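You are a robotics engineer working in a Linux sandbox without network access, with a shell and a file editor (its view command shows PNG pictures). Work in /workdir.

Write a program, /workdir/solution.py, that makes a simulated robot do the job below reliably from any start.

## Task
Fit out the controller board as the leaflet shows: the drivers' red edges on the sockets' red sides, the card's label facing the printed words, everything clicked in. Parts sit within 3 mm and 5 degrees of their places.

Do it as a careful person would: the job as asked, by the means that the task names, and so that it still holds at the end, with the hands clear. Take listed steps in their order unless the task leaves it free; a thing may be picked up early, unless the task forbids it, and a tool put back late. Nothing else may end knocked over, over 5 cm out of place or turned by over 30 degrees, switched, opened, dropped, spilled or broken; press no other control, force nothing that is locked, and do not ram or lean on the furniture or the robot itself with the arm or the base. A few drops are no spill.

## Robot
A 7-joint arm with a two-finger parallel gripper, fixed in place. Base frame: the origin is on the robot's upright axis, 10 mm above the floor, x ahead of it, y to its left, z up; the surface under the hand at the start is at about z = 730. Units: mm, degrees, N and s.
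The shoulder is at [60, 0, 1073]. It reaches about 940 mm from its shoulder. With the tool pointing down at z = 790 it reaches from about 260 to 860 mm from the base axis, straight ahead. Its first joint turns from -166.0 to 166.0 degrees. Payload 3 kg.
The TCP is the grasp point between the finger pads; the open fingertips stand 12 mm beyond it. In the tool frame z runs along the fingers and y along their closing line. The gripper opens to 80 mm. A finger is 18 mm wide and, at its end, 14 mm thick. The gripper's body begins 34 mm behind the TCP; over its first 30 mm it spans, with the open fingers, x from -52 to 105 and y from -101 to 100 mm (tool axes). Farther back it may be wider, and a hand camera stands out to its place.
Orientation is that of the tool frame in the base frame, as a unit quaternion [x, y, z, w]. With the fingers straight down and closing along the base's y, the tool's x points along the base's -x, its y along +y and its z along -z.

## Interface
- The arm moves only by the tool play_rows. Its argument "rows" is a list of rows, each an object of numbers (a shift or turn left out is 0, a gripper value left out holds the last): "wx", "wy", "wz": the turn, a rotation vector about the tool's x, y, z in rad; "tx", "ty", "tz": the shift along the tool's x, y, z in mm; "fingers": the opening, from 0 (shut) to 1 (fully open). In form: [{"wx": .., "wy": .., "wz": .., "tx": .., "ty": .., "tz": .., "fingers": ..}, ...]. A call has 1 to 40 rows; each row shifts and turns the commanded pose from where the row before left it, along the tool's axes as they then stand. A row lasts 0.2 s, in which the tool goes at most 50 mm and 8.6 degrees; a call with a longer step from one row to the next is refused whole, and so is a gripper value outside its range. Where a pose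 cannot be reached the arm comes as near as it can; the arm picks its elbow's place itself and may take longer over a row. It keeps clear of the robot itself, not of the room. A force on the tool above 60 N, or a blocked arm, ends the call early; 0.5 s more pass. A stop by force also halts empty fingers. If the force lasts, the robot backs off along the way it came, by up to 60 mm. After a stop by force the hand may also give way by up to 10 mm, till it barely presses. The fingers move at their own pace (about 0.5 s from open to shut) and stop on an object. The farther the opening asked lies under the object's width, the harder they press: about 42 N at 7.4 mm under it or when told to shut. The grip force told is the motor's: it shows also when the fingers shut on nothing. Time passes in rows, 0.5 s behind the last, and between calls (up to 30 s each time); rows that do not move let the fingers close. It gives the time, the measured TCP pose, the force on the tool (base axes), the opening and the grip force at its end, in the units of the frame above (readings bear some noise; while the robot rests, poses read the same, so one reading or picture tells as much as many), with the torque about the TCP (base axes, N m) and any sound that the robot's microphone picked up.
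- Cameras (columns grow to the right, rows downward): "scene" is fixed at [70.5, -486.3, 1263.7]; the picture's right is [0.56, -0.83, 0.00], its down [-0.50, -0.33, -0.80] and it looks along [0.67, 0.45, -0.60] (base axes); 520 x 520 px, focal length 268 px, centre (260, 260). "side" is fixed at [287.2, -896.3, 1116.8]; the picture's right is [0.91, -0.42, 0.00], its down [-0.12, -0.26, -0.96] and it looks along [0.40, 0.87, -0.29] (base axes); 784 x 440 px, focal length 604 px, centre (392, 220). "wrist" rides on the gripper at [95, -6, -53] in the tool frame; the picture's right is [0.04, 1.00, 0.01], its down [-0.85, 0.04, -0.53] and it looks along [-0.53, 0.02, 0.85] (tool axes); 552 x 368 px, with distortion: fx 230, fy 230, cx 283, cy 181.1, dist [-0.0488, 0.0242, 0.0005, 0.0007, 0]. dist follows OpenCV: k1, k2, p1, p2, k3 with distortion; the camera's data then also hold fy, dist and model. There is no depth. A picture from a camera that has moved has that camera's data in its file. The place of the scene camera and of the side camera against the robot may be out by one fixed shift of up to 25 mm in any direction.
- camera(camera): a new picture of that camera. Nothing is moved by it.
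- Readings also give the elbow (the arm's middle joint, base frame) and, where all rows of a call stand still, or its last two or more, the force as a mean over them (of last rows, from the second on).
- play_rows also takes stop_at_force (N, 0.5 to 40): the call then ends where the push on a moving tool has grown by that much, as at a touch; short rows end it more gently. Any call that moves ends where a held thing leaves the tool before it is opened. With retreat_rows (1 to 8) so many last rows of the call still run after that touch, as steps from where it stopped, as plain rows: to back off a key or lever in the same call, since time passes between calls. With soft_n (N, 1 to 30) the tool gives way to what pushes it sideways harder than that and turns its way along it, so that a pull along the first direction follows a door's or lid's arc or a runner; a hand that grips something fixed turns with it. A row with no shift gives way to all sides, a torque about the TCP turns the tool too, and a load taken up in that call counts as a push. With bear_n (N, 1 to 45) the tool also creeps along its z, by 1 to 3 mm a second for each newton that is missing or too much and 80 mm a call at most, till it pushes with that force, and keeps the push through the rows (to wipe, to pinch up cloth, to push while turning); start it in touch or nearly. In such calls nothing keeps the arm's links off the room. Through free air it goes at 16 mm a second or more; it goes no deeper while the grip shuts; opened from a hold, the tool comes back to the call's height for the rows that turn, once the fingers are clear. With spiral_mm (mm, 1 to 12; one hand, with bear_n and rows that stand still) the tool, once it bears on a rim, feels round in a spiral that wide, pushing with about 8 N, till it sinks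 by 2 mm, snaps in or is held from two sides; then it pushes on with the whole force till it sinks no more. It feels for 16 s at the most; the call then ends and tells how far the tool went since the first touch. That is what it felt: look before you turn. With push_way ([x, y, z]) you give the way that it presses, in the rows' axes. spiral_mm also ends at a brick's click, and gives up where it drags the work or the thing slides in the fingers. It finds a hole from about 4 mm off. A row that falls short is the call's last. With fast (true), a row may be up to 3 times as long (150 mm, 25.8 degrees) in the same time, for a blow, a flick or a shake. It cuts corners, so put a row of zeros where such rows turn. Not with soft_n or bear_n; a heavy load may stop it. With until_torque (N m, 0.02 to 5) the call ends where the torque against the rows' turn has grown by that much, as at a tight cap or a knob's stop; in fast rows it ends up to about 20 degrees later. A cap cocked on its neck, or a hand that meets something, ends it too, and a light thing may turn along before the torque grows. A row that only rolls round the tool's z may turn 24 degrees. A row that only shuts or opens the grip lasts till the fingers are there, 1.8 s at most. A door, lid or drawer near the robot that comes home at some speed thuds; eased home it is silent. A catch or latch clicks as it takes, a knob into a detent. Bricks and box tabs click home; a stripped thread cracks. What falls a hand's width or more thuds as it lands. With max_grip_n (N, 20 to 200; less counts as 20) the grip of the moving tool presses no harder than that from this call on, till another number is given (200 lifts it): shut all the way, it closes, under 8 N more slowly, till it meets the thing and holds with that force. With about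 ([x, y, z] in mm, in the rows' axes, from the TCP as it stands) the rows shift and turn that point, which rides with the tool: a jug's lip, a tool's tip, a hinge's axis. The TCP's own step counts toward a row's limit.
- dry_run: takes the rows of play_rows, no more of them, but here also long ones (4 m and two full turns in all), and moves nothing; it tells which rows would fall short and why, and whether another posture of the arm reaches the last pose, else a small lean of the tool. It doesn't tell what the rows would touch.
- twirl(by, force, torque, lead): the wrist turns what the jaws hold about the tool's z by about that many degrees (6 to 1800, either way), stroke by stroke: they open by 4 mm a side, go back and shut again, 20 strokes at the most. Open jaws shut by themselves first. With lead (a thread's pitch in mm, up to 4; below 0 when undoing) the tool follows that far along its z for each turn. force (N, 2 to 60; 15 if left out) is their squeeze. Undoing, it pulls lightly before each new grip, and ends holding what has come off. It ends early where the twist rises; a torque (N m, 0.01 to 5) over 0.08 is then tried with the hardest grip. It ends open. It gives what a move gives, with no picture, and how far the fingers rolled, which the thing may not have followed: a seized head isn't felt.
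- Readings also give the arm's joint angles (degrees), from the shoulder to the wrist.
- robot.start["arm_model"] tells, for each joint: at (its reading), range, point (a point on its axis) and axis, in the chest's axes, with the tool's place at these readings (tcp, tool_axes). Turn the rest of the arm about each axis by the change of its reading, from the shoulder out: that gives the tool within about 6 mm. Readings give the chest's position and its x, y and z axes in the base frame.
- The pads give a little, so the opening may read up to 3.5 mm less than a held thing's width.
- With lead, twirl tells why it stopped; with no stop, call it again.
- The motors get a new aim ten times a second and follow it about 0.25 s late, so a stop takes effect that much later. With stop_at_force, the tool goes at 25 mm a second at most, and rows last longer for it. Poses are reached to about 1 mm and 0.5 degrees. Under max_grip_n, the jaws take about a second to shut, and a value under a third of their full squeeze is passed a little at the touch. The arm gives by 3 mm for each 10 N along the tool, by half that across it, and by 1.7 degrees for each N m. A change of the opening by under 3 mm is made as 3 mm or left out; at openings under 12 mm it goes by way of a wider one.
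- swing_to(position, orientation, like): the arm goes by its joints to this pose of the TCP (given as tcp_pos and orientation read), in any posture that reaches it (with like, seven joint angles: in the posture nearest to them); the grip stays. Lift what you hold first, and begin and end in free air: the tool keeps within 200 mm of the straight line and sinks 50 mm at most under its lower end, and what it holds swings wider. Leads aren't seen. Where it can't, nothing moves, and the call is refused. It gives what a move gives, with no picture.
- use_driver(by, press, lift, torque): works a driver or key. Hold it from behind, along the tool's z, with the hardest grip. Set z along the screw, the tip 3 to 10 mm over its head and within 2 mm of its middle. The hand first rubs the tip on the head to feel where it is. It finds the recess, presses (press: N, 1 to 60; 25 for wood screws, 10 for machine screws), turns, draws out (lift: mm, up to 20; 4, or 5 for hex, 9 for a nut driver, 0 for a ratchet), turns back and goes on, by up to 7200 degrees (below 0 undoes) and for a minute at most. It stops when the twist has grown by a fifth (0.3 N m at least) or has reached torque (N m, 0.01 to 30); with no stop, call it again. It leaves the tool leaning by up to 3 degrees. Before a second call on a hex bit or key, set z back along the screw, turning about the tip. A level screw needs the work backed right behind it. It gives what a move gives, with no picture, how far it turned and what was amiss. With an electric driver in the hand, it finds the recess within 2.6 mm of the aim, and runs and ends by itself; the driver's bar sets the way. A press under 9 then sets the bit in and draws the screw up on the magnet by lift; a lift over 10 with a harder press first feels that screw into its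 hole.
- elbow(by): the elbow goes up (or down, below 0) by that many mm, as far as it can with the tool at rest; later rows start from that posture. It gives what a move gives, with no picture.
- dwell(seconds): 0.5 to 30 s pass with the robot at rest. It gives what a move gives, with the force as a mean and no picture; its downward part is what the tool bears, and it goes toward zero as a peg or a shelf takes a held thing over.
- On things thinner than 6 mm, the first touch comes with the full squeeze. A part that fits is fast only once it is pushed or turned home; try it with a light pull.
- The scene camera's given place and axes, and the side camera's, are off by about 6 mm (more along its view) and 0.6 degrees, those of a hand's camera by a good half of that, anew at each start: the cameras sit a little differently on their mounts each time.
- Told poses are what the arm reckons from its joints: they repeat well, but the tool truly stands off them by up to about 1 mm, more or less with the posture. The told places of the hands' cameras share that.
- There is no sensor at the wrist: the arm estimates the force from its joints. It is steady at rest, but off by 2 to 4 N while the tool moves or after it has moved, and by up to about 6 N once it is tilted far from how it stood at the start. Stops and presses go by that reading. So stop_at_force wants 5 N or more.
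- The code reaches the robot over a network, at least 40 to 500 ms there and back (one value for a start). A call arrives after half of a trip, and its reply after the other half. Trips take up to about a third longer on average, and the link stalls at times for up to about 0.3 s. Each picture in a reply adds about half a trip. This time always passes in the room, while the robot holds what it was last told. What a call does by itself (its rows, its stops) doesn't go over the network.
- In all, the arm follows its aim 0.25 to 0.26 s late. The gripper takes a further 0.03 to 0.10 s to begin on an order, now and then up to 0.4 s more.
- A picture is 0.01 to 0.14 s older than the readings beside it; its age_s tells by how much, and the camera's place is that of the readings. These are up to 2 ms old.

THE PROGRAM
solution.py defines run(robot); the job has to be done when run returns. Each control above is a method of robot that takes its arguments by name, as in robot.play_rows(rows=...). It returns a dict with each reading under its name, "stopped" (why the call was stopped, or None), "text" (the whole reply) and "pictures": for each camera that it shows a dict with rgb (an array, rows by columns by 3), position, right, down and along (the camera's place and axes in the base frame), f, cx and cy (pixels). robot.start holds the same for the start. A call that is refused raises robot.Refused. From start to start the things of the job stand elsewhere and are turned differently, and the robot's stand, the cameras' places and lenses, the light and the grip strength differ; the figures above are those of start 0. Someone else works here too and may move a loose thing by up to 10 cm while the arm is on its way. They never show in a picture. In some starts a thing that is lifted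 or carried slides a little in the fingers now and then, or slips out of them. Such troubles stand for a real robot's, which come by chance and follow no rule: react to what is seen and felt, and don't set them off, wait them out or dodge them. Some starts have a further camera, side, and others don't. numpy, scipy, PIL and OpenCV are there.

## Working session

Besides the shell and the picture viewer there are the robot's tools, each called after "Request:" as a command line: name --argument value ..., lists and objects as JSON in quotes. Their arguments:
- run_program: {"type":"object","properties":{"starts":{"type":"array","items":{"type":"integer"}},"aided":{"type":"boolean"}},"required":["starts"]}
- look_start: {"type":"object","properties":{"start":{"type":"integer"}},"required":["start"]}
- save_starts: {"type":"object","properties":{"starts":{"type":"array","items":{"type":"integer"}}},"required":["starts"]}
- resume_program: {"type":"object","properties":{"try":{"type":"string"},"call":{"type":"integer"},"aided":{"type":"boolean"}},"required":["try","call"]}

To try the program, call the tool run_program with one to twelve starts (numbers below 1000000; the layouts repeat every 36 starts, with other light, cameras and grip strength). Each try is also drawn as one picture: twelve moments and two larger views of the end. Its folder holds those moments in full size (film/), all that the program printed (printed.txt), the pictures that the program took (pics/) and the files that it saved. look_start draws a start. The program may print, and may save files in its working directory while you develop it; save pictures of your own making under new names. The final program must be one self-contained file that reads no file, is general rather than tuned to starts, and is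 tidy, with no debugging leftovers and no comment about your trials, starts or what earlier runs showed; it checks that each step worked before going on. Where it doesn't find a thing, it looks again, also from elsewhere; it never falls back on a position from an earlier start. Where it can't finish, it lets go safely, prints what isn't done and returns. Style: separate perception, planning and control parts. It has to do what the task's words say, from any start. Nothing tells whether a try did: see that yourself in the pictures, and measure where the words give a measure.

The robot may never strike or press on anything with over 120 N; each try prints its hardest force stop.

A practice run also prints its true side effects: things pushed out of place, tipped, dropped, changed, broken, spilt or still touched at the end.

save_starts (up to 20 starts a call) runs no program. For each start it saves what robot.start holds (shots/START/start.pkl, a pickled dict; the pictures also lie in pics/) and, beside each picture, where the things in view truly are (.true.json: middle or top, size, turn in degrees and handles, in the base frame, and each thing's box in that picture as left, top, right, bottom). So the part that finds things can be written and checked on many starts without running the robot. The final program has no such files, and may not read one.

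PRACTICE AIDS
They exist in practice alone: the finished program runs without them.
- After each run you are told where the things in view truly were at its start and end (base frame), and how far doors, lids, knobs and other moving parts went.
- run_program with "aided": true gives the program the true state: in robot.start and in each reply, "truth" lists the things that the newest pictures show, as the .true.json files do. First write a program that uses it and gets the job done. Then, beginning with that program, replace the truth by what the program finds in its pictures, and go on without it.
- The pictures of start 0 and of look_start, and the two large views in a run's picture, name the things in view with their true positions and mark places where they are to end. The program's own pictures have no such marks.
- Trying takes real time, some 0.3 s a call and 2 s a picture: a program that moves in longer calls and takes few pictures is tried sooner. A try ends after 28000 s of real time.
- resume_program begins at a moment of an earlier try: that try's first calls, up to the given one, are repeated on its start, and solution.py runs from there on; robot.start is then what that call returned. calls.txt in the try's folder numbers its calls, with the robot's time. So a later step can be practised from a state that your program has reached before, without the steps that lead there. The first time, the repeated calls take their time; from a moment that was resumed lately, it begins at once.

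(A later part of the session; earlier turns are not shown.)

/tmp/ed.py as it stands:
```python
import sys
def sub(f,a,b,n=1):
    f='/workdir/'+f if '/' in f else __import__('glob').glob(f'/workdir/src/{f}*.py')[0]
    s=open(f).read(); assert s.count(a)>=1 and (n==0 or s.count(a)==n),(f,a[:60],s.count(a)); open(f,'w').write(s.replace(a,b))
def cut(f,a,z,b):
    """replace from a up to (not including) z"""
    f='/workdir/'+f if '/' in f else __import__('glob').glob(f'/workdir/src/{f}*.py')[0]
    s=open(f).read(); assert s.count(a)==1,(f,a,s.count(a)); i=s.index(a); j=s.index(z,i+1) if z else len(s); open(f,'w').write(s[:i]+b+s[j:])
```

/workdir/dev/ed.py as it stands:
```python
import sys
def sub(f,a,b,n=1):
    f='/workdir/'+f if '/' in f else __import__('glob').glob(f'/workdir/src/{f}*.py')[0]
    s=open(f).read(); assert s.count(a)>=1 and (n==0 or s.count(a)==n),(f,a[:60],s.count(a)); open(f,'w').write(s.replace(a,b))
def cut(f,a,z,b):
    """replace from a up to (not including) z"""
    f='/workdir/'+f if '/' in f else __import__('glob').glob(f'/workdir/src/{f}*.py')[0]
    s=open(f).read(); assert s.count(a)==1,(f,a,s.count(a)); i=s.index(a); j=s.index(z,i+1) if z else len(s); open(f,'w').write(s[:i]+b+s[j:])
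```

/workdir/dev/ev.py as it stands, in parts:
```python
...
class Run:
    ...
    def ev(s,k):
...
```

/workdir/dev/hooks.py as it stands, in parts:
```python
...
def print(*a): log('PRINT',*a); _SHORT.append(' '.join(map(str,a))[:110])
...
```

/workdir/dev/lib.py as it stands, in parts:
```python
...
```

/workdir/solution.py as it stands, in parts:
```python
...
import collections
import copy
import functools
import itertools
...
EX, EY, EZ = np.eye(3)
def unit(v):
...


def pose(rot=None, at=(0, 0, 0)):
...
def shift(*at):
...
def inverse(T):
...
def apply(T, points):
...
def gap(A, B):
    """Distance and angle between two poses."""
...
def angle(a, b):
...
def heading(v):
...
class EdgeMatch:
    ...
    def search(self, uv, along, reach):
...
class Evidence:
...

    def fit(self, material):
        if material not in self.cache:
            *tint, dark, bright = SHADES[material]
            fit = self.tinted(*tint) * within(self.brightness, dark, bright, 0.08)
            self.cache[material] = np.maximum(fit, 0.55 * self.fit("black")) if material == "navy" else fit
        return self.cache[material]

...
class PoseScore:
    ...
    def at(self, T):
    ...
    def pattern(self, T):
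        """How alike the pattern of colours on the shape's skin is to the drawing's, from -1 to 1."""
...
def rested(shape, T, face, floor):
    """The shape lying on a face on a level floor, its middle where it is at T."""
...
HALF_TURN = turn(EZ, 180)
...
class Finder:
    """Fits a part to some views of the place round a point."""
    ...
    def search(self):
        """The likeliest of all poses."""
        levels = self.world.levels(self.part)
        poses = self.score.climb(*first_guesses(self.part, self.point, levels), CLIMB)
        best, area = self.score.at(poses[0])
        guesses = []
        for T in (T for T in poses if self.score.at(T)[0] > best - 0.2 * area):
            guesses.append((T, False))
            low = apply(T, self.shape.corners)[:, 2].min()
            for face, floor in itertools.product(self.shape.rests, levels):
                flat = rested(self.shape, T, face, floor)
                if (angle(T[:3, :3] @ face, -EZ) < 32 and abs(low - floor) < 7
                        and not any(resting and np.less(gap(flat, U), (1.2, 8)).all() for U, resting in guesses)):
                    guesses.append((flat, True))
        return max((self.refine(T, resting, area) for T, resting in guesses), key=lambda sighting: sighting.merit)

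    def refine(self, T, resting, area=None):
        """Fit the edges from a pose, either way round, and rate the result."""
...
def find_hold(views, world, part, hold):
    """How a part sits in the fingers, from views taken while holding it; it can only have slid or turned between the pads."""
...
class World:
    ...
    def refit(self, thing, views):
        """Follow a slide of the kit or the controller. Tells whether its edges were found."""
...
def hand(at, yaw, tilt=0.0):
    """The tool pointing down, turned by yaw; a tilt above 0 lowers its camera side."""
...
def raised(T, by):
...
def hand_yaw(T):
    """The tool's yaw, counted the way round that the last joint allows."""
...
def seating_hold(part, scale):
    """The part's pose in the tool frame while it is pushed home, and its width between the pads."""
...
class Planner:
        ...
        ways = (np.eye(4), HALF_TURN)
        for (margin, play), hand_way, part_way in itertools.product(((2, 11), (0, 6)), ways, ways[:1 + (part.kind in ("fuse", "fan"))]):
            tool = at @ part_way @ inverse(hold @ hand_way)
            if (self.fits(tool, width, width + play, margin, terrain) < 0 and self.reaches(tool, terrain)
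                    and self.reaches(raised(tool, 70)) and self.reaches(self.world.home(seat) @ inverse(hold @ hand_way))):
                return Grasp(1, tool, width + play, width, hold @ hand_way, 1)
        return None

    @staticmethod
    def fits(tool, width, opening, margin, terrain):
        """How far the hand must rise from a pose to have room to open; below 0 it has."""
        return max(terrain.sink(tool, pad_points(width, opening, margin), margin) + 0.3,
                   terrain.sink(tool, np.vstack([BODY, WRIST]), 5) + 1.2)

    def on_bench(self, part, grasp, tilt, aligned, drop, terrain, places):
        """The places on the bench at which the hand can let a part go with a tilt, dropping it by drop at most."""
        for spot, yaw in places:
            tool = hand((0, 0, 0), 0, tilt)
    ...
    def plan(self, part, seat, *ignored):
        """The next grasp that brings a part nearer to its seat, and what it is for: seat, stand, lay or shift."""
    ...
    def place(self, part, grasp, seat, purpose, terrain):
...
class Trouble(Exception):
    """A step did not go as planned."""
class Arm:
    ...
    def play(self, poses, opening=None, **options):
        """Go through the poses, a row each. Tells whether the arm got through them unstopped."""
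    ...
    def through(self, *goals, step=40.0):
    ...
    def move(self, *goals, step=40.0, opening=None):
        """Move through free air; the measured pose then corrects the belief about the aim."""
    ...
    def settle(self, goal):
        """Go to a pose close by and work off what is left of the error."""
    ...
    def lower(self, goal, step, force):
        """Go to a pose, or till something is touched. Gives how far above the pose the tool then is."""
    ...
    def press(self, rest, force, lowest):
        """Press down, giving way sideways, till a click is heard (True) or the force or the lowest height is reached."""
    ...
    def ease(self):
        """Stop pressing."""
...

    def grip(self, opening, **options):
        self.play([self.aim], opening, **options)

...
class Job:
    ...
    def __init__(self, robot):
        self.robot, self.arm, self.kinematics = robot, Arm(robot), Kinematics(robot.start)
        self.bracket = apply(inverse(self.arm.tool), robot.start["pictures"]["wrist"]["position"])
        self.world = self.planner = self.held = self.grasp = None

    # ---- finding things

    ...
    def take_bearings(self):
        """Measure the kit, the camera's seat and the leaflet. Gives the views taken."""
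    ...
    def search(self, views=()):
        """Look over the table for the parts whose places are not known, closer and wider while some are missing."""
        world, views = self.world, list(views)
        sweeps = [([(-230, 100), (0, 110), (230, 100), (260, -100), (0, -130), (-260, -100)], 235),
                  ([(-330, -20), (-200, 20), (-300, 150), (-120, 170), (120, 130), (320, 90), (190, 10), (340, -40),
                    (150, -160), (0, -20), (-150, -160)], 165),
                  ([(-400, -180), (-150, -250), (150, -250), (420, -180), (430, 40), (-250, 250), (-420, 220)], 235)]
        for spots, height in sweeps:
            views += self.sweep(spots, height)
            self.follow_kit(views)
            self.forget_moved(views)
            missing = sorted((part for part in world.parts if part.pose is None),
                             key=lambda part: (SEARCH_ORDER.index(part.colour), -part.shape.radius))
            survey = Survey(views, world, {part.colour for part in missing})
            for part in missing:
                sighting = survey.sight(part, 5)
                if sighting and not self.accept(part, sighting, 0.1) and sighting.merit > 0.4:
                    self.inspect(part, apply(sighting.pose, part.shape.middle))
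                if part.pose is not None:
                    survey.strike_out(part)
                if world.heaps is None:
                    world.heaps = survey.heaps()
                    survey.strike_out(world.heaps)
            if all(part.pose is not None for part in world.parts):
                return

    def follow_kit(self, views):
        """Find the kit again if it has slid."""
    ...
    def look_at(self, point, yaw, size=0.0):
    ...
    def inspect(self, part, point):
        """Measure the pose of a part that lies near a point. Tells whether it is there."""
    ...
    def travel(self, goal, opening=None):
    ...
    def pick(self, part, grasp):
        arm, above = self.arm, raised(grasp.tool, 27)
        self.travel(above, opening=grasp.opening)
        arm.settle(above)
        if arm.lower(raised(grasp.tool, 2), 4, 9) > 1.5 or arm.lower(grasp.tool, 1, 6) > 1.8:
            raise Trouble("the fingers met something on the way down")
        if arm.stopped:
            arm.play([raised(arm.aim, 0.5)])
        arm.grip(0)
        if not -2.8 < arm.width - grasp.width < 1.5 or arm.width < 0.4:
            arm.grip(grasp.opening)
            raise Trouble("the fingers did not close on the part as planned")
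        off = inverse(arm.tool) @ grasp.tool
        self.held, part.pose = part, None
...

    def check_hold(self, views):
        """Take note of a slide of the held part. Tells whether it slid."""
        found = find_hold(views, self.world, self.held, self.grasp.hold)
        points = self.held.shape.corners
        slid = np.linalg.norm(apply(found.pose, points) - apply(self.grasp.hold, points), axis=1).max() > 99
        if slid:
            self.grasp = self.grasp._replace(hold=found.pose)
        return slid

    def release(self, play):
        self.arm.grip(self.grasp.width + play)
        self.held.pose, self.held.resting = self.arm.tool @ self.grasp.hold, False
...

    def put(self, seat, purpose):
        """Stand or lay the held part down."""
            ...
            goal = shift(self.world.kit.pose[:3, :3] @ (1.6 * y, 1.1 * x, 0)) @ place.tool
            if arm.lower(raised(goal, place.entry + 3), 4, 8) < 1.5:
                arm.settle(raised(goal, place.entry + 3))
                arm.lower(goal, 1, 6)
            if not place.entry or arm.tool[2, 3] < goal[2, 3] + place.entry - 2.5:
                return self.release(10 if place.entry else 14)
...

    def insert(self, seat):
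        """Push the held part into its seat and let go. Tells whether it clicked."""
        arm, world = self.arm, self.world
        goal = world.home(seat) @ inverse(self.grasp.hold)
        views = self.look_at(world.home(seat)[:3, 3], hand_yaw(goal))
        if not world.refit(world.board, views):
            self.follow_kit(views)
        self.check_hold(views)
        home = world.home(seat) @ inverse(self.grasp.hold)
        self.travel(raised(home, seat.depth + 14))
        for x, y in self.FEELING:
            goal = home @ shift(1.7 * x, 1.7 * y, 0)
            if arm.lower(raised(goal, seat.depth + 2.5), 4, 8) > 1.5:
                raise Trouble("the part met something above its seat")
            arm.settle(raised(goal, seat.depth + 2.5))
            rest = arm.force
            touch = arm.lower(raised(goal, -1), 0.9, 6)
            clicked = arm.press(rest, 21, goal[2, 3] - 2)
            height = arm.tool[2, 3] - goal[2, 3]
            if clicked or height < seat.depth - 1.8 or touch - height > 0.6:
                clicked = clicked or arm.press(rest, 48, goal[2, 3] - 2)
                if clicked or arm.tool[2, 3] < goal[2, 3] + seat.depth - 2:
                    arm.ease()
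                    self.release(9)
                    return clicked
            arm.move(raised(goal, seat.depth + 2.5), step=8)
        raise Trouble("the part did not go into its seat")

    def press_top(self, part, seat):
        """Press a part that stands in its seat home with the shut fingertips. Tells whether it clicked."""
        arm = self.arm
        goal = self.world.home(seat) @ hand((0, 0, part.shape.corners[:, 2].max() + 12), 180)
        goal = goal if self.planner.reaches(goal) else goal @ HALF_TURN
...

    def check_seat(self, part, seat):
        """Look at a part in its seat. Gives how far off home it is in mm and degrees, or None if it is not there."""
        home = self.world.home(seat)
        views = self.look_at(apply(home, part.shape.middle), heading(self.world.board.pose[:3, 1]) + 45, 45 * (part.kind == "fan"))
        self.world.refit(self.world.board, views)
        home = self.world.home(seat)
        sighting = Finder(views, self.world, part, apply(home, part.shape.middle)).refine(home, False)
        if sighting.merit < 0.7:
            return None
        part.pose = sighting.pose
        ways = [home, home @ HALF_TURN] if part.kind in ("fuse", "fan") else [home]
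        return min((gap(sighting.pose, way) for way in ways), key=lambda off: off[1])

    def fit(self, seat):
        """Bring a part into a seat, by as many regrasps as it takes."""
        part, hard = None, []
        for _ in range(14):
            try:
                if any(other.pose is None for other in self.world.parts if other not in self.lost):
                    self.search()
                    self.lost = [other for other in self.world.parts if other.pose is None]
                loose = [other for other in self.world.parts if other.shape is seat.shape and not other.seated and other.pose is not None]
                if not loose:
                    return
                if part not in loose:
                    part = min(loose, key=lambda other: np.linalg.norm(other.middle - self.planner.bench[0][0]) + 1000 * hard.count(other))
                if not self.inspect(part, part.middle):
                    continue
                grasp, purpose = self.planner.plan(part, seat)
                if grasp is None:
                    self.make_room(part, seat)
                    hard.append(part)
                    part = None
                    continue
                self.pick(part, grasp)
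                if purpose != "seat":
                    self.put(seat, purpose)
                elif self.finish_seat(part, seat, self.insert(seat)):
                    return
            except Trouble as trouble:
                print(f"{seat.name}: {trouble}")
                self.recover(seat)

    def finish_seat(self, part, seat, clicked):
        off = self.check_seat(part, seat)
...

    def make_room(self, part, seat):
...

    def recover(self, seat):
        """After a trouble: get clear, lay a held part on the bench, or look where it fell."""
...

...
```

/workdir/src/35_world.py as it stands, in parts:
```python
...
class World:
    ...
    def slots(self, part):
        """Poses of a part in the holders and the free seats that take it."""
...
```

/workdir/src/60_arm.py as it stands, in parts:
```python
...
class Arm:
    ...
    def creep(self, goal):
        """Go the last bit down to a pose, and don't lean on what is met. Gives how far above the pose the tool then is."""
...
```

```bash
cd /workdir && cat > /tmp/e.py <<'EOF'
from ed import *
sub('70','''        self.world = self.planner = self.held = self.grasp = None
''','''        self.world = self.planner = self.held = self.grasp = None
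        self.lost = []
''')
sub('70','''            if all(part.pose is not None for part in world.parts):
                return
''','''            self.lost = [part for part in world.parts if part.pose is None]
            if not self.lost:
                return
''')
sub('70','''        if arm.lower(raised(grasp.tool, 2), 4, 9) > 1.5 or arm.lower(grasp.tool, 1, 6) > 1.8:
            raise Trouble("the fingers met something on the way down")
        if arm.stopped:
            arm.play([raised(arm.aim, 0.5)])
''','''        if arm.lower(raised(grasp.tool, 2.5), 4, 9) > 1.5 or arm.creep(grasp.tool) > 2:
            raise Trouble("the fingers met something on the way down")
''')
cut('70','''    def check_hold''','''    def release''','''    def check_hold(self, views):
        """Take note of a slide of the held part. Tells whether it slid."""
        found = find_hold(views, self.world, self.held, self.grasp.hold).pose
        was, now = (apply(T, self.held.shape.middle) for T in (self.grasp.hold, found))
        aside = np.linalg.norm(np.cross(now - was, unit(was - self.bracket)))
        slid = aside > 1.8 or np.linalg.norm(now - was) > 5 or gap(found, self.grasp.hold)[1] > 7.5
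        if slid:
            self.grasp = self.grasp._replace(hold=found)
        return slid

''')
sub('70','''            if arm.lower(raised(goal, place.entry + 3), 4, 8) < 1.5:
                arm.settle(raised(goal, place.entry + 3))
                arm.lower(goal, 1, 6)
''','''            if arm.lower(raised(goal, place.entry + 2.5), 4, 8) < 1.5:
                if place.entry:
                    arm.settle(raised(goal, place.entry + 2))
                arm.creep(goal)
''')
cut('70','''    def insert(self''','''    def press_top''','''    def insert(self, seat):
        """Push the held part into its seat and let go. Tells whether it clicked."""
        arm, world = self.arm, self.world
        goal = world.home(seat) @ inverse(self.grasp.hold)
        views = self.look_at(world.home(seat)[:3, 3], hand_yaw(goal))
        if not world.refit(world.board, views):
            self.follow_kit(views)
        self.check_hold(views)
        home = world.home(seat) @ inverse(self.grasp.hold)
        if not self.planner.may_seat(self.held, self.grasp, seat):
            raise Trouble("the part has slid in the fingers")
        self.travel(raised(home, seat.depth + 14))
        for x, y in self.FEELING:
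            goal = home @ shift(1.7 * x, 1.7 * y, 0)
            if arm.lower(raised(goal, seat.depth + 3.5), 4, 8) > 1.5:
                raise Trouble("the part met something above its seat")
            arm.settle(raised(goal, seat.depth + 2.2))
            rest, lowest = arm.force, goal[2, 3] - 2
            arm.lower(raised(goal, -1), 0.9, 6)
            clicked, touch = arm.press(rest, 4.5, lowest), arm.tool[2, 3] - goal[2, 3]
            clicked, height = clicked or arm.press(rest, 21, lowest), arm.tool[2, 3] - goal[2, 3]
            entered = height < 2.6 if self.held.kind == "fan" else height < seat.depth - 1.8 or touch - height > 0.7
            if clicked or entered:
                clicked = clicked or arm.press(rest, 50, lowest)
                if clicked or arm.tool[2, 3] < goal[2, 3] + seat.depth - 2:
                    arm.ease()
                    self.release(9)
                    return clicked
            arm.move(raised(goal, seat.depth + 4), step=8)
        raise Trouble("the part did not go into its seat")

''')
cut('70','''    def check_seat''','''    def fit(self''','''    def check_seat(self, part, seat):
        """Look at a part in its seat. Gives how far off home it is in mm and degrees, or None if it is not there."""
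        world = self.world
        middle, front = apply(world.home(seat), part.shape.middle), heading(world.board.pose[:3, 1])
        views = self.look_at(middle, front + 45 * (part.kind != "card"), 45 * (part.kind == "fan"))
        world.refit(world.board, views)
        sighting = Finder(views, world, part, middle).refine(world.home(seat), False, loyalty=0.1)
        if sighting.merit < 0.85:
            return None
        part.pose = sighting.pose
        return gap(sighting.pose, world.home(seat))

''')
cut('70','''    def fit(self''','''    def finish_seat''','''    def fit(self, seat):
        """Bring a part into a seat, by as many regrasps as it takes."""
        part, setbacks = None, []
        for _ in range(16):
            try:
                self.free_hand()
                if any(other.pose is None for other in self.world.parts if other not in self.lost):
                    self.search()
                loose = [other for other in self.world.parts if other.shape is seat.shape and not other.seated and other.pose is not None]
                if not loose:
                    return
                part = min(loose, key=lambda other: np.linalg.norm(other.middle - self.planner.bench[0][0]) * (other is not part)
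                           + 1000 * setbacks.count(other))
                if not self.inspect(part, part.middle):
                    continue
                grasp, purpose = self.planner.plan(part, seat)
                if grasp is None:
                    setbacks.append(part)
                    self.make_room(part, seat)
                    continue
                self.pick(part, grasp)
                if purpose != "seat":
                    self.put(seat, purpose)
                elif self.finish_seat(part, seat, self.insert(seat)):
                    return
            except Trouble as trouble:
                print(f"{seat.name}: {trouble}; trying again.")
                self.arm.back_off()

''')
cut('70','''    def recover(self''',None,'''    def free_hand(self):
        """After a trouble: lay a part that is still held on the bench, or look where it fell."""
        part = self.held
        if part and self.arm.width > 0.4:
            self.put(None, "lay")
        elif part:
            self.held = None
            self.inspect(part, np.r_[self.arm.tool[:2, 3], self.world.table + 12])

    def work(self):
        self.search(self.take_bearings())
        for seat in self.world.seats:
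            self.fit(seat)

    def leave(self):
        """Let go of whatever is held, and take the hand clear of the work."""
        with contextlib.suppress(Trouble):
            self.free_hand()
        if self.held:
            self.arm.lower(raised(self.arm.aim, self.world.table + 12 - self.arm.aim[2, 3]), 4, 6)
            self.release(12)
        self.travel(hand(apply(self.world.kit.pose, (0, -110, 170)), hand_yaw(self.arm.aim)))


def run(robot):
    job = Job(robot)
    for step in (job.work, job.leave):
        try:
            step()
        except (Trouble, robot.Refused) as trouble:
            print("Stopped:", trouble)
        if job.planner is None:
            print("Not done: nothing is fitted.")
            return
    undone = [seat.name for seat in job.world.seats if seat.part is None]
    print("Not done: " + ", ".join(undone) if undone else "All parts are clicked in.")
''')
sub('00','import copy\n','import contextlib\nimport copy\n')
sub('60','''    def grip(self''','''    def back_off(self):
        self.play(self.through(raised(self.aim, 20), step=10))

    def grip(self''')
sub('50','''    @staticmethod
    def fits(''','''    def may_seat(self, part, grasp, seat):
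        """Whether a part still sits in the fingers well enough to be pushed home."""
        off = gap(shift(-part.shape.middle) @ inverse(grasp.hold), min(
            (shift(-part.shape.middle) @ inverse(seating_hold(part, self.world.scale)[0] @ way) for way in (np.eye(4), HALF_TURN)),
            key=lambda T: gap(T, inverse(grasp.hold))[1]))
        return off[0] < 5 and off[1] < 7

    @staticmethod
    def fits(''')
EOF
dev/py /tmp/e.py; cat src/*.py dev/hooks.py > solution.py; cd dev; cat > /tmp/t.py <<'EOF'
from ev import *
for name,ks in (('022_start0',[8,82,85,86,89,92,93,96,99,104,132,135,138,139,145,68,71,21,210]),('022_start16',[8,9,10,11,12,16])):
  r=Run(name)
  for k in ks:
    e,w,part,vs=r.ev(k); f=Finder(vs,w,part,e['point']); t=time.time()
    S=f.search() if e['what']=='search' else f.refine(min(w.slots(part),key=lambda T:gap(T,e['pose'])[0]),False,loyalty=.1)
    print(k,e['what'],part.kind,'was %.2f now %.2f c %.2f p %.2f e %.2f'%(e['merit'],S.merit,S.colour,S.pattern,S.edges),np.array(gap(S.pose,e['pose'])),'tilt %.0f'%angle(S.pose[:3,2],EZ),'%.1fs'%(time.time()-t))
EOF
./py /tmp/t.py
```

```text
8 search card was 1.18 now 1.32 c 0.41 p 0.26 e 0.68 [0.02 0.06] tilt 0 0.5s
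82 search card was 1.49 now 1.68 c 0.60 p 0.46 e 0.74 [0. 0.] tilt 0 0.4s
85 refine card was 0.83 now 1.26 c 0.26 p 0.04 e 0.78 [0.02 0.04] tilt 4 0.1s
86 search plug was 1.76 now 1.77 c 0.79 p 0.36 e 0.74 [0.01 0.1 ] tilt 90 0.4s
89 search plug was 1.78 now 1.76 c 0.66 p 0.37 e 0.81 [0.02 0.09] tilt 0 0.5s
92 refine plug was 1.09 now 1.32 c 0.21 p 0.46 e 0.68 [  0.19 179.85] tilt 1 0.0s
93 search plug was 1.20 now 1.50 c 0.26 p 0.42 e 0.72 [0.57 2.57] tilt 0 0.4s
96 search plug was 1.13 now 1.40 c 0.24 p 0.42 e 0.64 [  0.2  179.23] tilt 0 0.8s
99 search plug was 0.56 now 1.22 c 0.15 p 0.18 e 0.67 [ 15.28 139.91] tilt 0 0.6s
104 search plug was 0.62 now 1.45 c 0.17 p 0.44 e 0.76 [ 14.2  175.35] tilt 0 0.4s
132 search plug was 1.86 now 1.87 c 0.80 p 0.30 e 0.82 [0.01 0.01] tilt 90 0.5s
135 search plug was 1.78 now 1.81 c 0.63 p 0.38 e 0.89 [  0.07 179.93] tilt 0 0.5s
138 refine plug was 1.16 now 1.37 c 0.17 p 0.47 e 0.76 [  0.76 179.91] tilt 0 0.0s
139 search plug was 1.13 now 1.42 c 0.25 p 0.42 e 0.65 [0.21 0.96] tilt 0 0.5s
145 search plug was 0.54 now 0.60 c 0.18 p -0.06 e 0.53 [  1.59 172.33] tilt 176 0.7s
68 search fuse was 1.78 now 1.93 c 0.87 p 0.00 e 0.77 [0. 0.] tilt 0 0.4s
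71 refine fuse was 1.80 now 1.94 c 1.00 p -0.00 e 0.74 [  0.03 179.97] tilt 0 0.0s
21 refine driver was 1.55 now 1.80 c 0.49 p 0.80 e 0.70 [0. 0.] tilt 2 0.0s
210 refine fan was 1.78 now 1.99 c 0.56 p 0.72 e 0.87 [0. 0.] tilt 0 0.1s
8 search plug was 0.90 now 0.96 c 0.61 p -0.09 e 0.50 [  6.06 166.03] tilt 90 0.8s
9 search plug was 1.41 now 1.24 c 0.58 p -0.06 e 0.63 [  0.68 179.96] tilt 90 0.9s
10 search plug was 1.83 now 1.84 c 0.75 p 0.25 e 0.86 [  0.01 180.  ] tilt 90 0.7s
11 search card was 0.46 now 0.43 c 0.43 p -0.03 e 0.58 [ 0.61 12.1 ] tilt 86 0.2s
12 search card was 0.85 now 1.11 c 0.12 p 0.25 e 0.76 [0.1  0.45] tilt 0 0.6s
16 search card was 1.34 now 1.55 c 0.38 p 0.36 e 0.89 [0.01 0.03] tilt 0 0.5s
```

```bash
cd /workdir && cat > /tmp/e.py <<'EOF'
from ed import *
cut('50','''    def may_seat''','''    @staticmethod
    def fits(''','''    def may_seat(self, part, grasp):
        """Whether a part still sits in the fingers well enough to be pushed home."""
        now, planned = inverse(grasp.hold), inverse(seating_hold(part, self.world.scale)[0])
        return gap(now, planned)[0] < 5 and angle(now[:3, 2], planned[:3, 2]) < 7

''')
sub('70','may_seat(self.held, self.grasp, seat)','may_seat(self.held, self.grasp)')
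EOF
dev/py /tmp/e.py; cat src/*.py dev/hooks.py > solution.py; cd dev; cat > /tmp/t.py <<'EOF'
from ev import *
for name,ks in (('022_start0',[8,82,85]),('022_start16',[12,16])):
  r=Run(name)
  for k in ks:
    e,w,part,vs=r.ev(k); f=Finder(vs,w,part,e['point']); s=f.score; a=s.at(e['pose'])[1]
    print(k,[(round(s.at(U)[0]/a,2),round(s.pattern(U),2)) for U in (e['pose'],e['pose']@HALF_TURN)])
EOF
./py /tmp/t.py; ./py ev.py 022_start16 9 16
```

```text
8 [(np.float64(0.41), np.float64(0.26)), (np.float64(0.1), np.float64(-0.15))]
82 [(np.float64(0.62), np.float64(0.46)), (np.float64(0.29), np.float64(-0.23))]
85 [(np.float64(0.23), np.float64(0.03)), (np.float64(0.08), np.float64(-0.07))]
12 [(np.float64(0.1), np.float64(0.24)), (np.float64(0.11), np.float64(-0.22))]
16 [(np.float64(0.41), np.float64(0.36)), (np.float64(0.21), np.float64(-0.04))]
```

View /tmp/o.png

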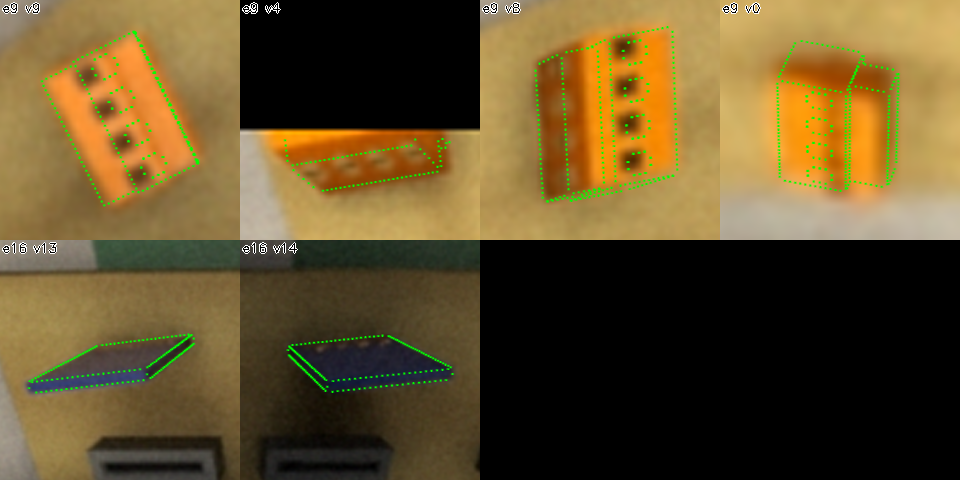

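```bash
cd /workdir && cat > /tmp/e.py <<'EOF'
from ed import *
cut('30','''            for face, floor in itertools.product(self.shape.rests, levels):''','''        return max((self.refine''','''            for face, floor, way in itertools.product(self.shape.rests, levels, (np.eye(4), HALF_TURN)):
                if angle(T[:3, :3] @ face, -EZ) < 32 and abs(low - floor) < 7:
                    middle = apply(T, self.shape.middle)
                    flat = rested(self.shape, shift(middle) @ way @ shift(-middle) @ T, face, floor)
                    new = not any(resting and np.less(gap(flat @ twin, U), (1.2, 8)).all() for U, resting in guesses for twin in self.part.ways)
                    if new and (way is not HALF_TURN or self.score.at(flat)[0] > best - 0.4 * area):
                        guesses.append((flat, True))
''')
EOF
dev/py /tmp/e.py; cat src/*.py dev/hooks.py > solution.py; cd dev; cat > /tmp/t.py <<'EOF'
from ev import *
for name,ks in (('022_start0',[6,7,9,10,11]),('022_start16',[8,9,10,19])):
  r=Run(name)
  for k in ks:
    e,w,part,vs=r.ev(k); f=Finder(vs,w,part,e['point']); t=time.time()
    S=f.search()
    print(k,e['what'],part.kind,'was %.2f now %.2f c %.2f p %.2f e %.2f'%(e['merit'],S.merit,S.colour,S.pattern,S.edges),np.array(gap(S.pose,e['pose'])),'tilt %.0f'%angle(S.pose[:3,2],EZ),'%.1fs'%(time.time()-t))
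EOF
./py /tmp/t.py
```

```text
6 search plug was 1.73 now 1.70 c 0.80 p 0.13 e 0.74 [0.21 0.15] tilt 90 1.0s
7 search plug was 1.49 now 1.51 c 0.68 p 0.10 e 0.69 [  0.31 179.99] tilt 90 0.8s
9 search fuse was 1.86 now 1.86 c 0.78 p 0.48 e 0.78 [  0. 180.] tilt 88 0.4s
10 search fuse was 1.50 now 1.50 c 0.44 p 0.44 e 0.77 [0. 0.] tilt 88 0.4s
11 search driver was 1.72 now 1.72 c 0.55 p 0.69 e 0.85 [0. 0.] tilt 105 0.3s
8 search plug was 0.90 now 0.96 c 0.61 p -0.09 e 0.50 [  6.06 166.03] tilt 90 0.8s
9 search plug was 1.41 now 1.42 c 0.53 p 0.10 e 0.76 [  6.55 179.95] tilt 90 0.9s
10 search plug was 1.83 now 1.84 c 0.75 p 0.24 e 0.87 [  0.02 179.99] tilt 90 0.9s
19 search driver was 1.49 now 1.49 c 0.45 p 0.70 e 0.69 [0. 0.] tilt 67 0.4s
```

Request:
run_program --starts '[1,2,3,4,5,6,7,8]' --aided true

```text
start 1: the program ran to its end; ended at 1239 s after 726 calls; force stops 1, the hardest at 78 N; side effects: none; picture: runs/023_start1/film.png
truly, at the start (base frame, mm): stepper driver middle [638.0, 39.0, 744.0], turned -81.0 degrees; stepper driver middle [611.0, -59.0, 752.0], turned -17.0 degrees; stepper driver middle [668.0, 57.0, 746.0], turned 118.0 degrees; stepper driver middle [803.0, -150.0, 744.0], turned 86.0 degrees; stepper driver middle [727.0, -399.0, 752.0], turned -43.0 degrees; red fuse middle [643.0, -438.0, 748.0], turned 36.0 degrees; yellow fuse middle [610.0, -495.0, 748.0], turned 169.0 degrees; memory card middle [591.0, -524.0, 761.0], turned 71.0 degrees; two-way terminal plug middle [758.0, -458.0, 752.0], turned -101.0 degrees; four-way terminal plug middle [659.0, -524.0, 752.0], turned -30.0 degrees; fan bracket middle [732.0, -67.0, 761.0], turned 58.0 degrees
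truly, at the end (base frame, mm): stepper driver middle [684.0, -249.0, 768.0], turned -92.0 degrees; stepper driver middle [685.0, -226.0, 768.0], turned -91.0 degrees; stepper driver middle [683.0, -272.0, 768.0], turned -91.0 degrees; stepper driver middle [683.0, -295.0, 768.0], turned -91.0 degrees; stepper driver middle [682.0, -318.0, 768.0], turned -91.0 degrees; red fuse middle [635.0, -205.0, 766.0], turned 89.0 degrees; yellow fuse middle [611.0, -496.0, 748.0], turned 169.0 degrees; memory card middle [633.0, -270.0, 770.0], turned -91.0 degrees; two-way terminal plug middle [633.0, -301.0, 766.0], turned 88.0 degrees; four-way terminal plug middle [632.0, -334.0, 766.0], turned -91.0 degrees; fan bracket middle [683.0, -272.0, 791.0], turned 89.0 degrees; controller board middle [660.0, -271.0, 768.0], turned -91.0 degrees; controller kit board middle [683.0, -271.0, 746.0], turned -91.0 degrees; controller leaflet middle [917.0, -446.0, 869.0], turned -91.0 degrees
he hand; trying again. | the yellow fuse: there is no route for the hand; trying again. | the yellow fuse: there is no route for the hand; trying again. | the yellow fuse: there is no route for the hand; trying again. | the yellow fuse: there is no route for the hand; trying again. | the yellow fuse: there is no route for the hand; trying again. | the yellow fuse: there is no route for the hand; trying again. | the yellow fuse: there is no route for the hand; trying again. | the yellow fuse: there is no route for the hand; trying again. | the yellow fuse: there is no route for the hand; trying again. | the yellow fuse: there is no route for the hand; trying again. | Not done: the yellow fuse [sim 1239s real 1292s cpu 91s calls 726 pics 134]

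start 2: the program ran to its end; ended at 3600 s after 2100 calls; force stops 0; side effects: none; picture: runs/023_start2/film.png
truly, at the start (base frame, mm): stepper driver middle [363.0, 541.0, 760.0], turned -29.0 degrees; stepper driver middle [338.0, 482.0, 760.0], turned -162.0 degrees; stepper driver middle [389.0, 464.0, 760.0], turned 61.0 degrees; stepper driver middle [576.0, 561.0, 756.0], turned 14.0 degrees; stepper driver middle [607.0, 508.0, 760.0], turned -156.0 degrees; red fuse middle [838.0, 222.0, 747.0], turned -51.0 degrees; yellow fuse middle [776.0, 210.0, 755.0], turned -149.0 degrees; memory card middle [734.0, 200.0, 768.0], turned 157.0 degrees; two-way terminal plug middle [747.0, 351.0, 759.0], turned -128.0 degrees; four-way terminal plug middle [835.0, 289.0, 759.0], turned 144.0 degrees; fan bracket middle [486.0, 558.0, 769.0], turned -40.0 degrees; yellow towel middle [252.0, 752.0, 769.0], its own corners [[195.0, 840.0, 753.0], [192.0, 711.0, 745.0], [328.0, 654.0, 747.0], [248.0, 821.0, 760.0]], 20% lying open; controller board middle [579.0, 374.0, 775.0], turned -40.0 degrees; controller kit board middle [594.0, 392.0, 754.0], turned -40.0 degrees
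truly, at the end (base frame, mm): stepper driver middle [588.0, 388.0, 778.0], turned -5.0 degrees; stepper driver middle [565.0, 390.0, 778.0], turned -5.0 degrees; stepper driver middle [543.0, 392.0, 777.0], turned -5.0 degrees; stepper driver middle [633.0, 385.0, 779.0], turned -5.0 degrees; stepper driver middle [611.0, 386.0, 779.0], turned -5.0 degrees; red fuse middle [850.0, 230.0, 747.0], turned -50.0 degrees; yellow fuse middle [710.0, 302.0, 755.0], turned 173.0 degrees; memory card middle [792.0, 333.0, 754.0], turned -162.0 degrees; two-way terminal plug middle [614.0, 337.0, 777.0], turned 176.0 degrees; four-way terminal plug middle [585.0, 241.0, 751.0], turned 155.0 degrees; fan bracket middle [598.0, 391.0, 796.0], turned 136.0 degrees; controller board middle [586.0, 366.0, 778.0], turned -5.0 degrees; controller kit board middle [577.0, 389.0, 754.0], turned -5.0 degrees
mething on the way down; trying again. | the card: the fingers met something on the way down; trying again. | the card: the fingers met something on the way down; trying again. | the card: there is no route for the hand; trying again. | the card: there is no route for the hand; trying again. | the card: there is no route for the hand; trying again. | the card: there is no route for the hand; trying again. | the card: there is no route for the hand; trying again. | the card: there is no route for the hand; trying again. | search | search | the fan: the part did not go into its seat; trying again. | search | search | Not done: the red fuse, the yellow fuse, the card, the four-way plug, the fan [sim 3600s real 4005s cpu 421s calls 2100 pics 418]

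start 3: the program ran to its end; ended at 5643 s after 3670 calls; force stops 0; side effects: none; picture: runs/023_start3/film.png
truly, at the start (base frame, mm): stepper driver middle [641.0, -28.0, 758.0], turned -62.0 degrees; stepper driver middle [557.0, -127.0, 758.0], turned -40.0 degrees; stepper driver middle [642.0, 49.0, 754.0], turned 86.0 degrees; stepper driver middle [768.0, -17.0, 750.0], turned 64.0 degrees; stepper driver middle [786.0, -73.0, 754.0], turned -105.0 degrees; red fuse middle [554.0, -468.0, 746.0], turned -153.0 degrees; yellow fuse middle [538.0, -188.0, 750.0], turned -101.0 degrees; memory card middle [625.0, -511.0, 767.0], turned 85.0 degrees; two-way terminal plug middle [788.0, -129.0, 749.0], turned 142.0 degrees; four-way terminal plug middle [581.0, -394.0, 758.0], turned -79.0 degrees; fan bracket middle [701.0, -77.0, 768.0], turned 87.0 degrees; yellow towel middle [665.0, 237.0, 768.0], its own corners [[686.0, 340.0, 751.0], [593.0, 251.0, 744.0], [650.0, 114.0, 746.0], [710.0, 289.0, 759.0]], 20% lying open
truly, at the end (base frame, mm): stepper driver middle [664.0, -247.0, 774.0], turned -84.0 degrees; stepper driver middle [662.0, -225.0, 774.0], turned -84.0 degrees; stepper driver middle [667.0, -269.0, 774.0], turned -85.0 degrees; stepper driver middle [671.0, -314.0, 774.0], turned -84.0 degrees; stepper driver middle [669.0, -291.0, 774.0], turned -83.0 degrees; red fuse middle [428.0, -241.0, 746.0], turned -176.0 degrees; yellow fuse middle [424.0, -201.0, 746.0], turned -176.0 degrees; memory card middle [618.0, -274.0, 776.0], turned -84.0 degrees; two-way terminal plug middle [621.0, -304.0, 772.0], turned -84.0 degrees; four-way terminal plug middle [625.0, -335.0, 772.0], turned 96.0 degrees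; fan bracket middle [667.0, -269.0, 796.0], turned 96.0 degrees; controller board middle [644.0, -271.0, 774.0], turned -84.0 degrees; controller kit board middle [666.0, -269.0, 752.0], turned -84.0 degrees; controller leaflet middle [950.0, -379.0, 876.0], turned -90.0 degrees
e yellow fuse: the part did not go into its holder; trying again. | the yellow fuse: the part did not go into its holder; trying again. | the yellow fuse: the part did not go into its holder; trying again. | the yellow fuse: the part did not go into its holder; trying again. | the yellow fuse: the part did not go into its holder; trying again. | the yellow fuse: the part did not go into its holder; trying again. | the yellow fuse: the part did not go into its holder; trying again. | the card: the fingers met something on the way down; trying again. | search | the card: the fingers did not close on the part as planned; trying again. | search | Not done: the red fuse, the yellow fuse, the card [sim 5643s real 6713s cpu 337s calls 3670 pics 415]

start 4: the program ran to its end; ended at 886 s after 599 calls; force stops 0; side effects: none; picture: runs/023_start4/film.png
truly, at the start (base frame, mm): stepper driver middle [366.0, 499.0, 758.0], turned -1.0 degrees; stepper driver middle [338.0, 697.0, 754.0], turned 178.0 degrees; stepper driver middle [370.0, 410.0, 750.0], turned -129.0 degrees; stepper driver middle [444.0, 517.0, 758.0], turned -25.0 degrees; stepper driver middle [616.0, 498.0, 758.0], turned -78.0 degrees; red fuse middle [663.0, 278.0, 754.0], turned -22.0 degrees; yellow fuse middle [563.0, 270.0, 754.0], turned 99.0 degrees; memory card middle [646.0, 214.0, 767.0], turned 131.0 degrees; two-way terminal plug middle [714.0, 286.0, 758.0], turned -165.0 degrees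; four-way terminal plug middle [742.0, 350.0, 758.0], turned 64.0 degrees; fan bracket middle [447.0, 625.0, 768.0], turned -47.0 degrees; controller board middle [519.0, 431.0, 774.0], turned -47.0 degrees; controller kit board middle [536.0, 447.0, 752.0], turned -47.0 degrees
truly, at the end (base frame, mm): stepper driver middle [366.0, 499.0, 758.0], turned -1.0 degrees; stepper driver middle [338.0, 697.0, 754.0], turned 178.0 degrees; stepper driver middle [375.0, 292.0, 754.0], turned 133.0 degrees; stepper driver middle [444.0, 517.0, 758.0], turned -25.0 degrees; stepper driver middle [616.0, 498.0, 758.0], turned -78.0 degrees; red fuse middle [663.0, 278.0, 754.0], turned -22.0 degrees; yellow fuse middle [563.0, 270.0, 754.0], turned 99.0 degrees; memory card middle [646.0, 214.0, 767.0], turned 131.0 degrees; two-way terminal plug middle [714.0, 286.0, 758.0], turned -165.0 degrees; four-way terminal plug middle [742.0, 350.0, 758.0], turned 64.0 degrees; fan bracket middle [447.0, 625.0, 768.0], turned -47.0 degrees; controller board middle [519.0, 431.0, 774.0], turned -47.0 degrees; controller kit board middle [536.0, 447.0, 752.0], turned -47.0 degrees; controller leaflet middle [813.0, 532.0, 875.0], turned -56.0 degrees
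n. | the fan: a pose was out of reach; trying again. | the fan: a pose was out of reach; trying again. | the fan: a pose was out of reach; trying again. | the fan: a pose was out of reach; trying again. | the fan: a pose was out of reach; trying again. | the fan: a pose was out of reach; trying again. | the fan: a pose was out of reach; trying again. | the fan: a pose was out of reach; trying again. | the fan: a pose was out of reach; trying again. | the fan: a pose was out of reach; trying again. | the fan: a pose was out of reach; trying again. | Stopped: a pose was out of reach | Not done: driver 1, driver 2, driver 3, driver 4, driver 5, the red fuse, the yellow fuse, the card, the two-w [sim 886s real 688s cpu 102s calls 599 pics 97]

start 5: the program ran to its end; ended at 1263 s after 797 calls; force stops 0; side effects: none; picture: runs/023_start5/film.png
truly, at the start (base frame, mm): stepper driver middle [565.0, -57.0, 744.0], turned 48.0 degrees; stepper driver middle [459.0, -279.0, 744.0], turned -163.0 degrees; stepper driver middle [563.0, -168.0, 748.0], turned 170.0 degrees; stepper driver middle [709.0, -344.0, 742.0], turned 26.0 degrees; stepper driver middle [651.0, -388.0, 748.0], turned 52.0 degrees; red fuse middle [459.0, -606.0, 736.0], turned 119.0 degrees; yellow fuse middle [457.0, -233.0, 736.0], turned -94.0 degrees; memory card middle [531.0, -580.0, 757.0], turned 81.0 degrees; two-way terminal plug middle [701.0, -487.0, 744.0], turned 62.0 degrees; four-way terminal plug middle [491.0, -526.0, 748.0], turned 98.0 degrees; fan bracket middle [640.0, -158.0, 758.0], turned 112.0 degrees
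truly, at the end (base frame, mm): stepper driver middle [588.0, -380.0, 764.0], turned -92.0 degrees; stepper driver middle [591.0, -314.0, 764.0], turned -92.0 degrees; stepper driver middle [590.0, -336.0, 764.0], turned -92.0 degrees; stepper driver middle [587.0, -402.0, 764.0], turned -92.0 degrees; stepper driver middle [589.0, -358.0, 764.0], turned -92.0 degrees; red fuse middle [543.0, -294.0, 762.0], turned 88.0 degrees; yellow fuse middle [542.0, -323.0, 763.0], turned 88.0 degrees; memory card middle [541.0, -356.0, 766.0], turned -92.0 degrees; two-way terminal plug middle [540.0, -386.0, 762.0], turned 88.0 degrees; four-way terminal plug middle [539.0, -417.0, 762.0], turned -92.0 degrees; fan bracket middle [589.0, -358.0, 785.0], turned -92.0 degrees; controller board middle [567.0, -357.0, 764.0], turned -92.0 degrees; controller kit board middle [589.0, -358.0, 742.0], turned -92.0 degrees; controller leaflet middle [851.0, -412.0, 866.0], turned -90.0 degrees
All parts are clicked in. [sim 1263s real 1302s cpu 100s calls 797 pics 144]

start 6: the program ran to its end; ended at 789 s after 576 calls; force stops 0; side effects: none; picture: runs/023_start6/film.png
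truly, at the start (base frame, mm): stepper driver middle [278.0, 460.0, 746.0], turned -99.0 degrees; stepper driver middle [296.0, 619.0, 755.0], turned -147.0 degrees; stepper driver middle [332.0, 569.0, 755.0], turned 52.0 degrees; stepper driver middle [520.0, 557.0, 755.0], turned 111.0 degrees; stepper driver middle [494.0, 636.0, 751.0], turned -17.0 degrees; red fuse middle [522.0, 327.0, 751.0], turned 73.0 degrees; yellow fuse middle [735.0, 392.0, 751.0], turned -61.0 degrees; memory card middle [622.0, 273.0, 764.0], turned 122.0 degrees; two-way terminal plug middle [384.0, 558.0, 755.0], turned 165.0 degrees; four-way terminal plug middle [717.0, 300.0, 755.0], turned 145.0 degrees; fan bracket middle [372.0, 658.0, 765.0], turned 151.0 degrees
truly, at the end (base frame, mm): stepper driver middle [312.0, 382.0, 751.0], turned 137.0 degrees; stepper driver middle [296.0, 619.0, 755.0], turned -147.0 degrees; stepper driver middle [332.0, 569.0, 755.0], turned 52.0 degrees; stepper driver middle [520.0, 557.0, 755.0], turned 111.0 degrees; stepper driver middle [494.0, 636.0, 751.0], turned -17.0 degrees; red fuse middle [522.0, 327.0, 751.0], turned 73.0 degrees; yellow fuse middle [735.0, 392.0, 751.0], turned -61.0 degrees; memory card middle [622.0, 273.0, 764.0], turned 122.0 degrees; two-way terminal plug middle [384.0, 558.0, 755.0], turned 165.0 degrees; four-way terminal plug middle [717.0, 300.0, 755.0], turned 145.0 degrees; fan bracket middle [372.0, 658.0, 765.0], turned 151.0 degrees; controller board middle [474.0, 454.0, 771.0], turned -39.0 degrees; controller kit board middle [489.0, 472.0, 749.0], turned -39.0 degrees; controller leaflet middle [760.0, 566.0, 872.0], turned -43.0 degrees
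n. | the fan: a pose was out of reach; trying again. | the fan: a pose was out of reach; trying again. | the fan: a pose was out of reach; trying again. | the fan: a pose was out of reach; trying again. | the fan: a pose was out of reach; trying again. | the fan: a pose was out of reach; trying again. | the fan: a pose was out of reach; trying again. | the fan: a pose was out of reach; trying again. | the fan: a pose was out of reach; trying again. | the fan: a pose was out of reach; trying again. | the fan: a pose was out of reach; trying again. | Stopped: a pose was out of reach | Not done: driver 1, driver 2, driver 3, driver 4, driver 5, the red fuse, the yellow fuse, the card, the two-w [sim 789s real 641s cpu 97s calls 576 pics 97]

start 7: the program ran to its end; ended at 1215 s after 728 calls; force stops 0; side effects: none; picture: runs/023_start7/film.png
truly, at the start (base frame, mm): stepper driver middle [368.0, 580.0, 744.0], turned -104.0 degrees; stepper driver middle [525.0, 659.0, 744.0], turned 21.0 degrees; stepper driver middle [389.0, 497.0, 750.0], turned 34.0 degrees; stepper driver middle [465.0, 532.0, 750.0], turned -86.0 degrees; stepper driver middle [508.0, 490.0, 750.0], turned 174.0 degrees; red fuse middle [684.0, 184.0, 745.0], turned 127.0 degrees; yellow fuse middle [782.0, 193.0, 745.0], turned 126.0 degrees; memory card middle [719.0, 182.0, 758.0], turned 132.0 degrees; two-way terminal plug middle [691.0, 417.0, 749.0], turned 106.0 degrees; four-way terminal plug middle [735.0, 219.0, 749.0], turned 121.0 degrees; fan bracket middle [506.0, 569.0, 759.0], turned 136.0 degrees; controller board middle [587.0, 378.0, 765.0], turned -44.0 degrees; controller kit board middle [603.0, 394.0, 743.0], turned -44.0 degrees
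truly, at the end (base frame, mm): stepper driver middle [621.0, 380.0, 766.0], turned -44.0 degrees; stepper driver middle [525.0, 659.0, 744.0], turned 21.0 degrees; stepper driver middle [572.0, 428.0, 766.0], turned -44.0 degrees; stepper driver middle [605.0, 396.0, 766.0], turned -44.0 degrees; stepper driver middle [588.0, 412.0, 766.0], turned -44.0 degrees; red fuse middle [523.0, 405.0, 764.0], turned 136.0 degrees; yellow fuse middle [545.0, 384.0, 765.0], turned 136.0 degrees; memory card middle [570.0, 360.0, 768.0], turned -44.0 degrees; two-way terminal plug middle [592.0, 339.0, 764.0], turned -44.0 degrees; four-way terminal plug middle [615.0, 316.0, 764.0], turned 136.0 degrees; fan bracket middle [605.0, 396.0, 788.0], turned 136.0 degrees; controller board middle [588.0, 379.0, 765.0], turned -44.0 degrees; controller kit board middle [604.0, 395.0, 743.0], turned -44.0 degrees; controller leaflet middle [885.0, 507.0, 867.0], turned -48.0 degrees
e is no route for the hand; trying again. | driver 5: there is no route for the hand; trying again. | driver 5: there is no route for the hand; trying again. | driver 5: there is no route for the hand; trying again. | driver 5: there is no route for the hand; trying again. | driver 5: there is no route for the hand; trying again. | driver 5: there is no route for the hand; trying again. | driver 5: there is no route for the hand; trying again. | driver 5: there is no route for the hand; trying again. | driver 5: there is no route for the hand; trying again. | driver 5: there is no route for the hand; trying again. | driver 5: there is no route for the hand; trying again. | Not done: driver 5 [sim 1215s real 1235s cpu 98s calls 728 pics 142]

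start 8: the program ran to its end; ended at 1245 s after 792 calls; force stops 0; side effects: none; picture: runs/023_start8/film.png
truly, at the start (base frame, mm): stepper driver middle [463.0, -88.0, 750.0], turned 150.0 degrees; stepper driver middle [508.0, -9.0, 755.0], turned -172.0 degrees; stepper driver middle [604.0, 45.0, 755.0], turned -156.0 degrees; stepper driver middle [752.0, -76.0, 750.0], turned 86.0 degrees; stepper driver middle [709.0, -159.0, 748.0], turned 35.0 degrees; red fuse middle [628.0, -460.0, 750.0], turned -103.0 degrees; yellow fuse middle [512.0, -465.0, 750.0], turned 84.0 degrees; memory card middle [483.0, -489.0, 763.0], turned 80.0 degrees; two-way terminal plug middle [642.0, -286.0, 754.0], turned 121.0 degrees; four-way terminal plug middle [450.0, -360.0, 748.0], turned -108.0 degrees; fan bracket middle [654.0, -48.0, 764.0], turned -95.0 degrees; yellow towel middle [681.0, 254.0, 764.0], its own corners [[720.0, 351.0, 747.0], [613.0, 280.0, 740.0], [643.0, 136.0, 742.0], [734.0, 297.0, 755.0]], 20% lying open
truly, at the end (base frame, mm): stepper driver middle [586.0, -191.0, 770.0], turned -95.0 degrees; stepper driver middle [584.0, -213.0, 770.0], turned -95.0 degrees; stepper driver middle [580.0, -259.0, 770.0], turned -95.0 degrees; stepper driver middle [578.0, -282.0, 770.0], turned -95.0 degrees; stepper driver middle [582.0, -236.0, 770.0], turned -95.0 degrees; red fuse middle [538.0, -167.0, 768.0], turned 85.0 degrees; yellow fuse middle [535.0, -198.0, 768.0], turned 85.0 degrees; memory card middle [532.0, -232.0, 772.0], turned -95.0 degrees; two-way terminal plug middle [529.0, -262.0, 768.0], turned -95.0 degrees; four-way terminal plug middle [527.0, -295.0, 768.0], turned 85.0 degrees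; fan bracket middle [582.0, -236.0, 793.0], turned 85.0 degrees; controller board middle [559.0, -234.0, 770.0], turned -95.0 degrees; controller kit board middle [582.0, -237.0, 748.0], turned -95.0 degrees; controller leaflet middle [823.0, -421.0, 872.0], turned -89.0 degrees
driver 4: stopped in row 9: the held thing left the tool; the commanded pose is now the measured one; trying a | search | driver 4: stopped in row 11: the held thing left the tool; the commanded pose is now the measured one; trying  | search | All parts are clicked in. [sim 1245s real 1342s cpu 105s calls 792 pics 148]
```

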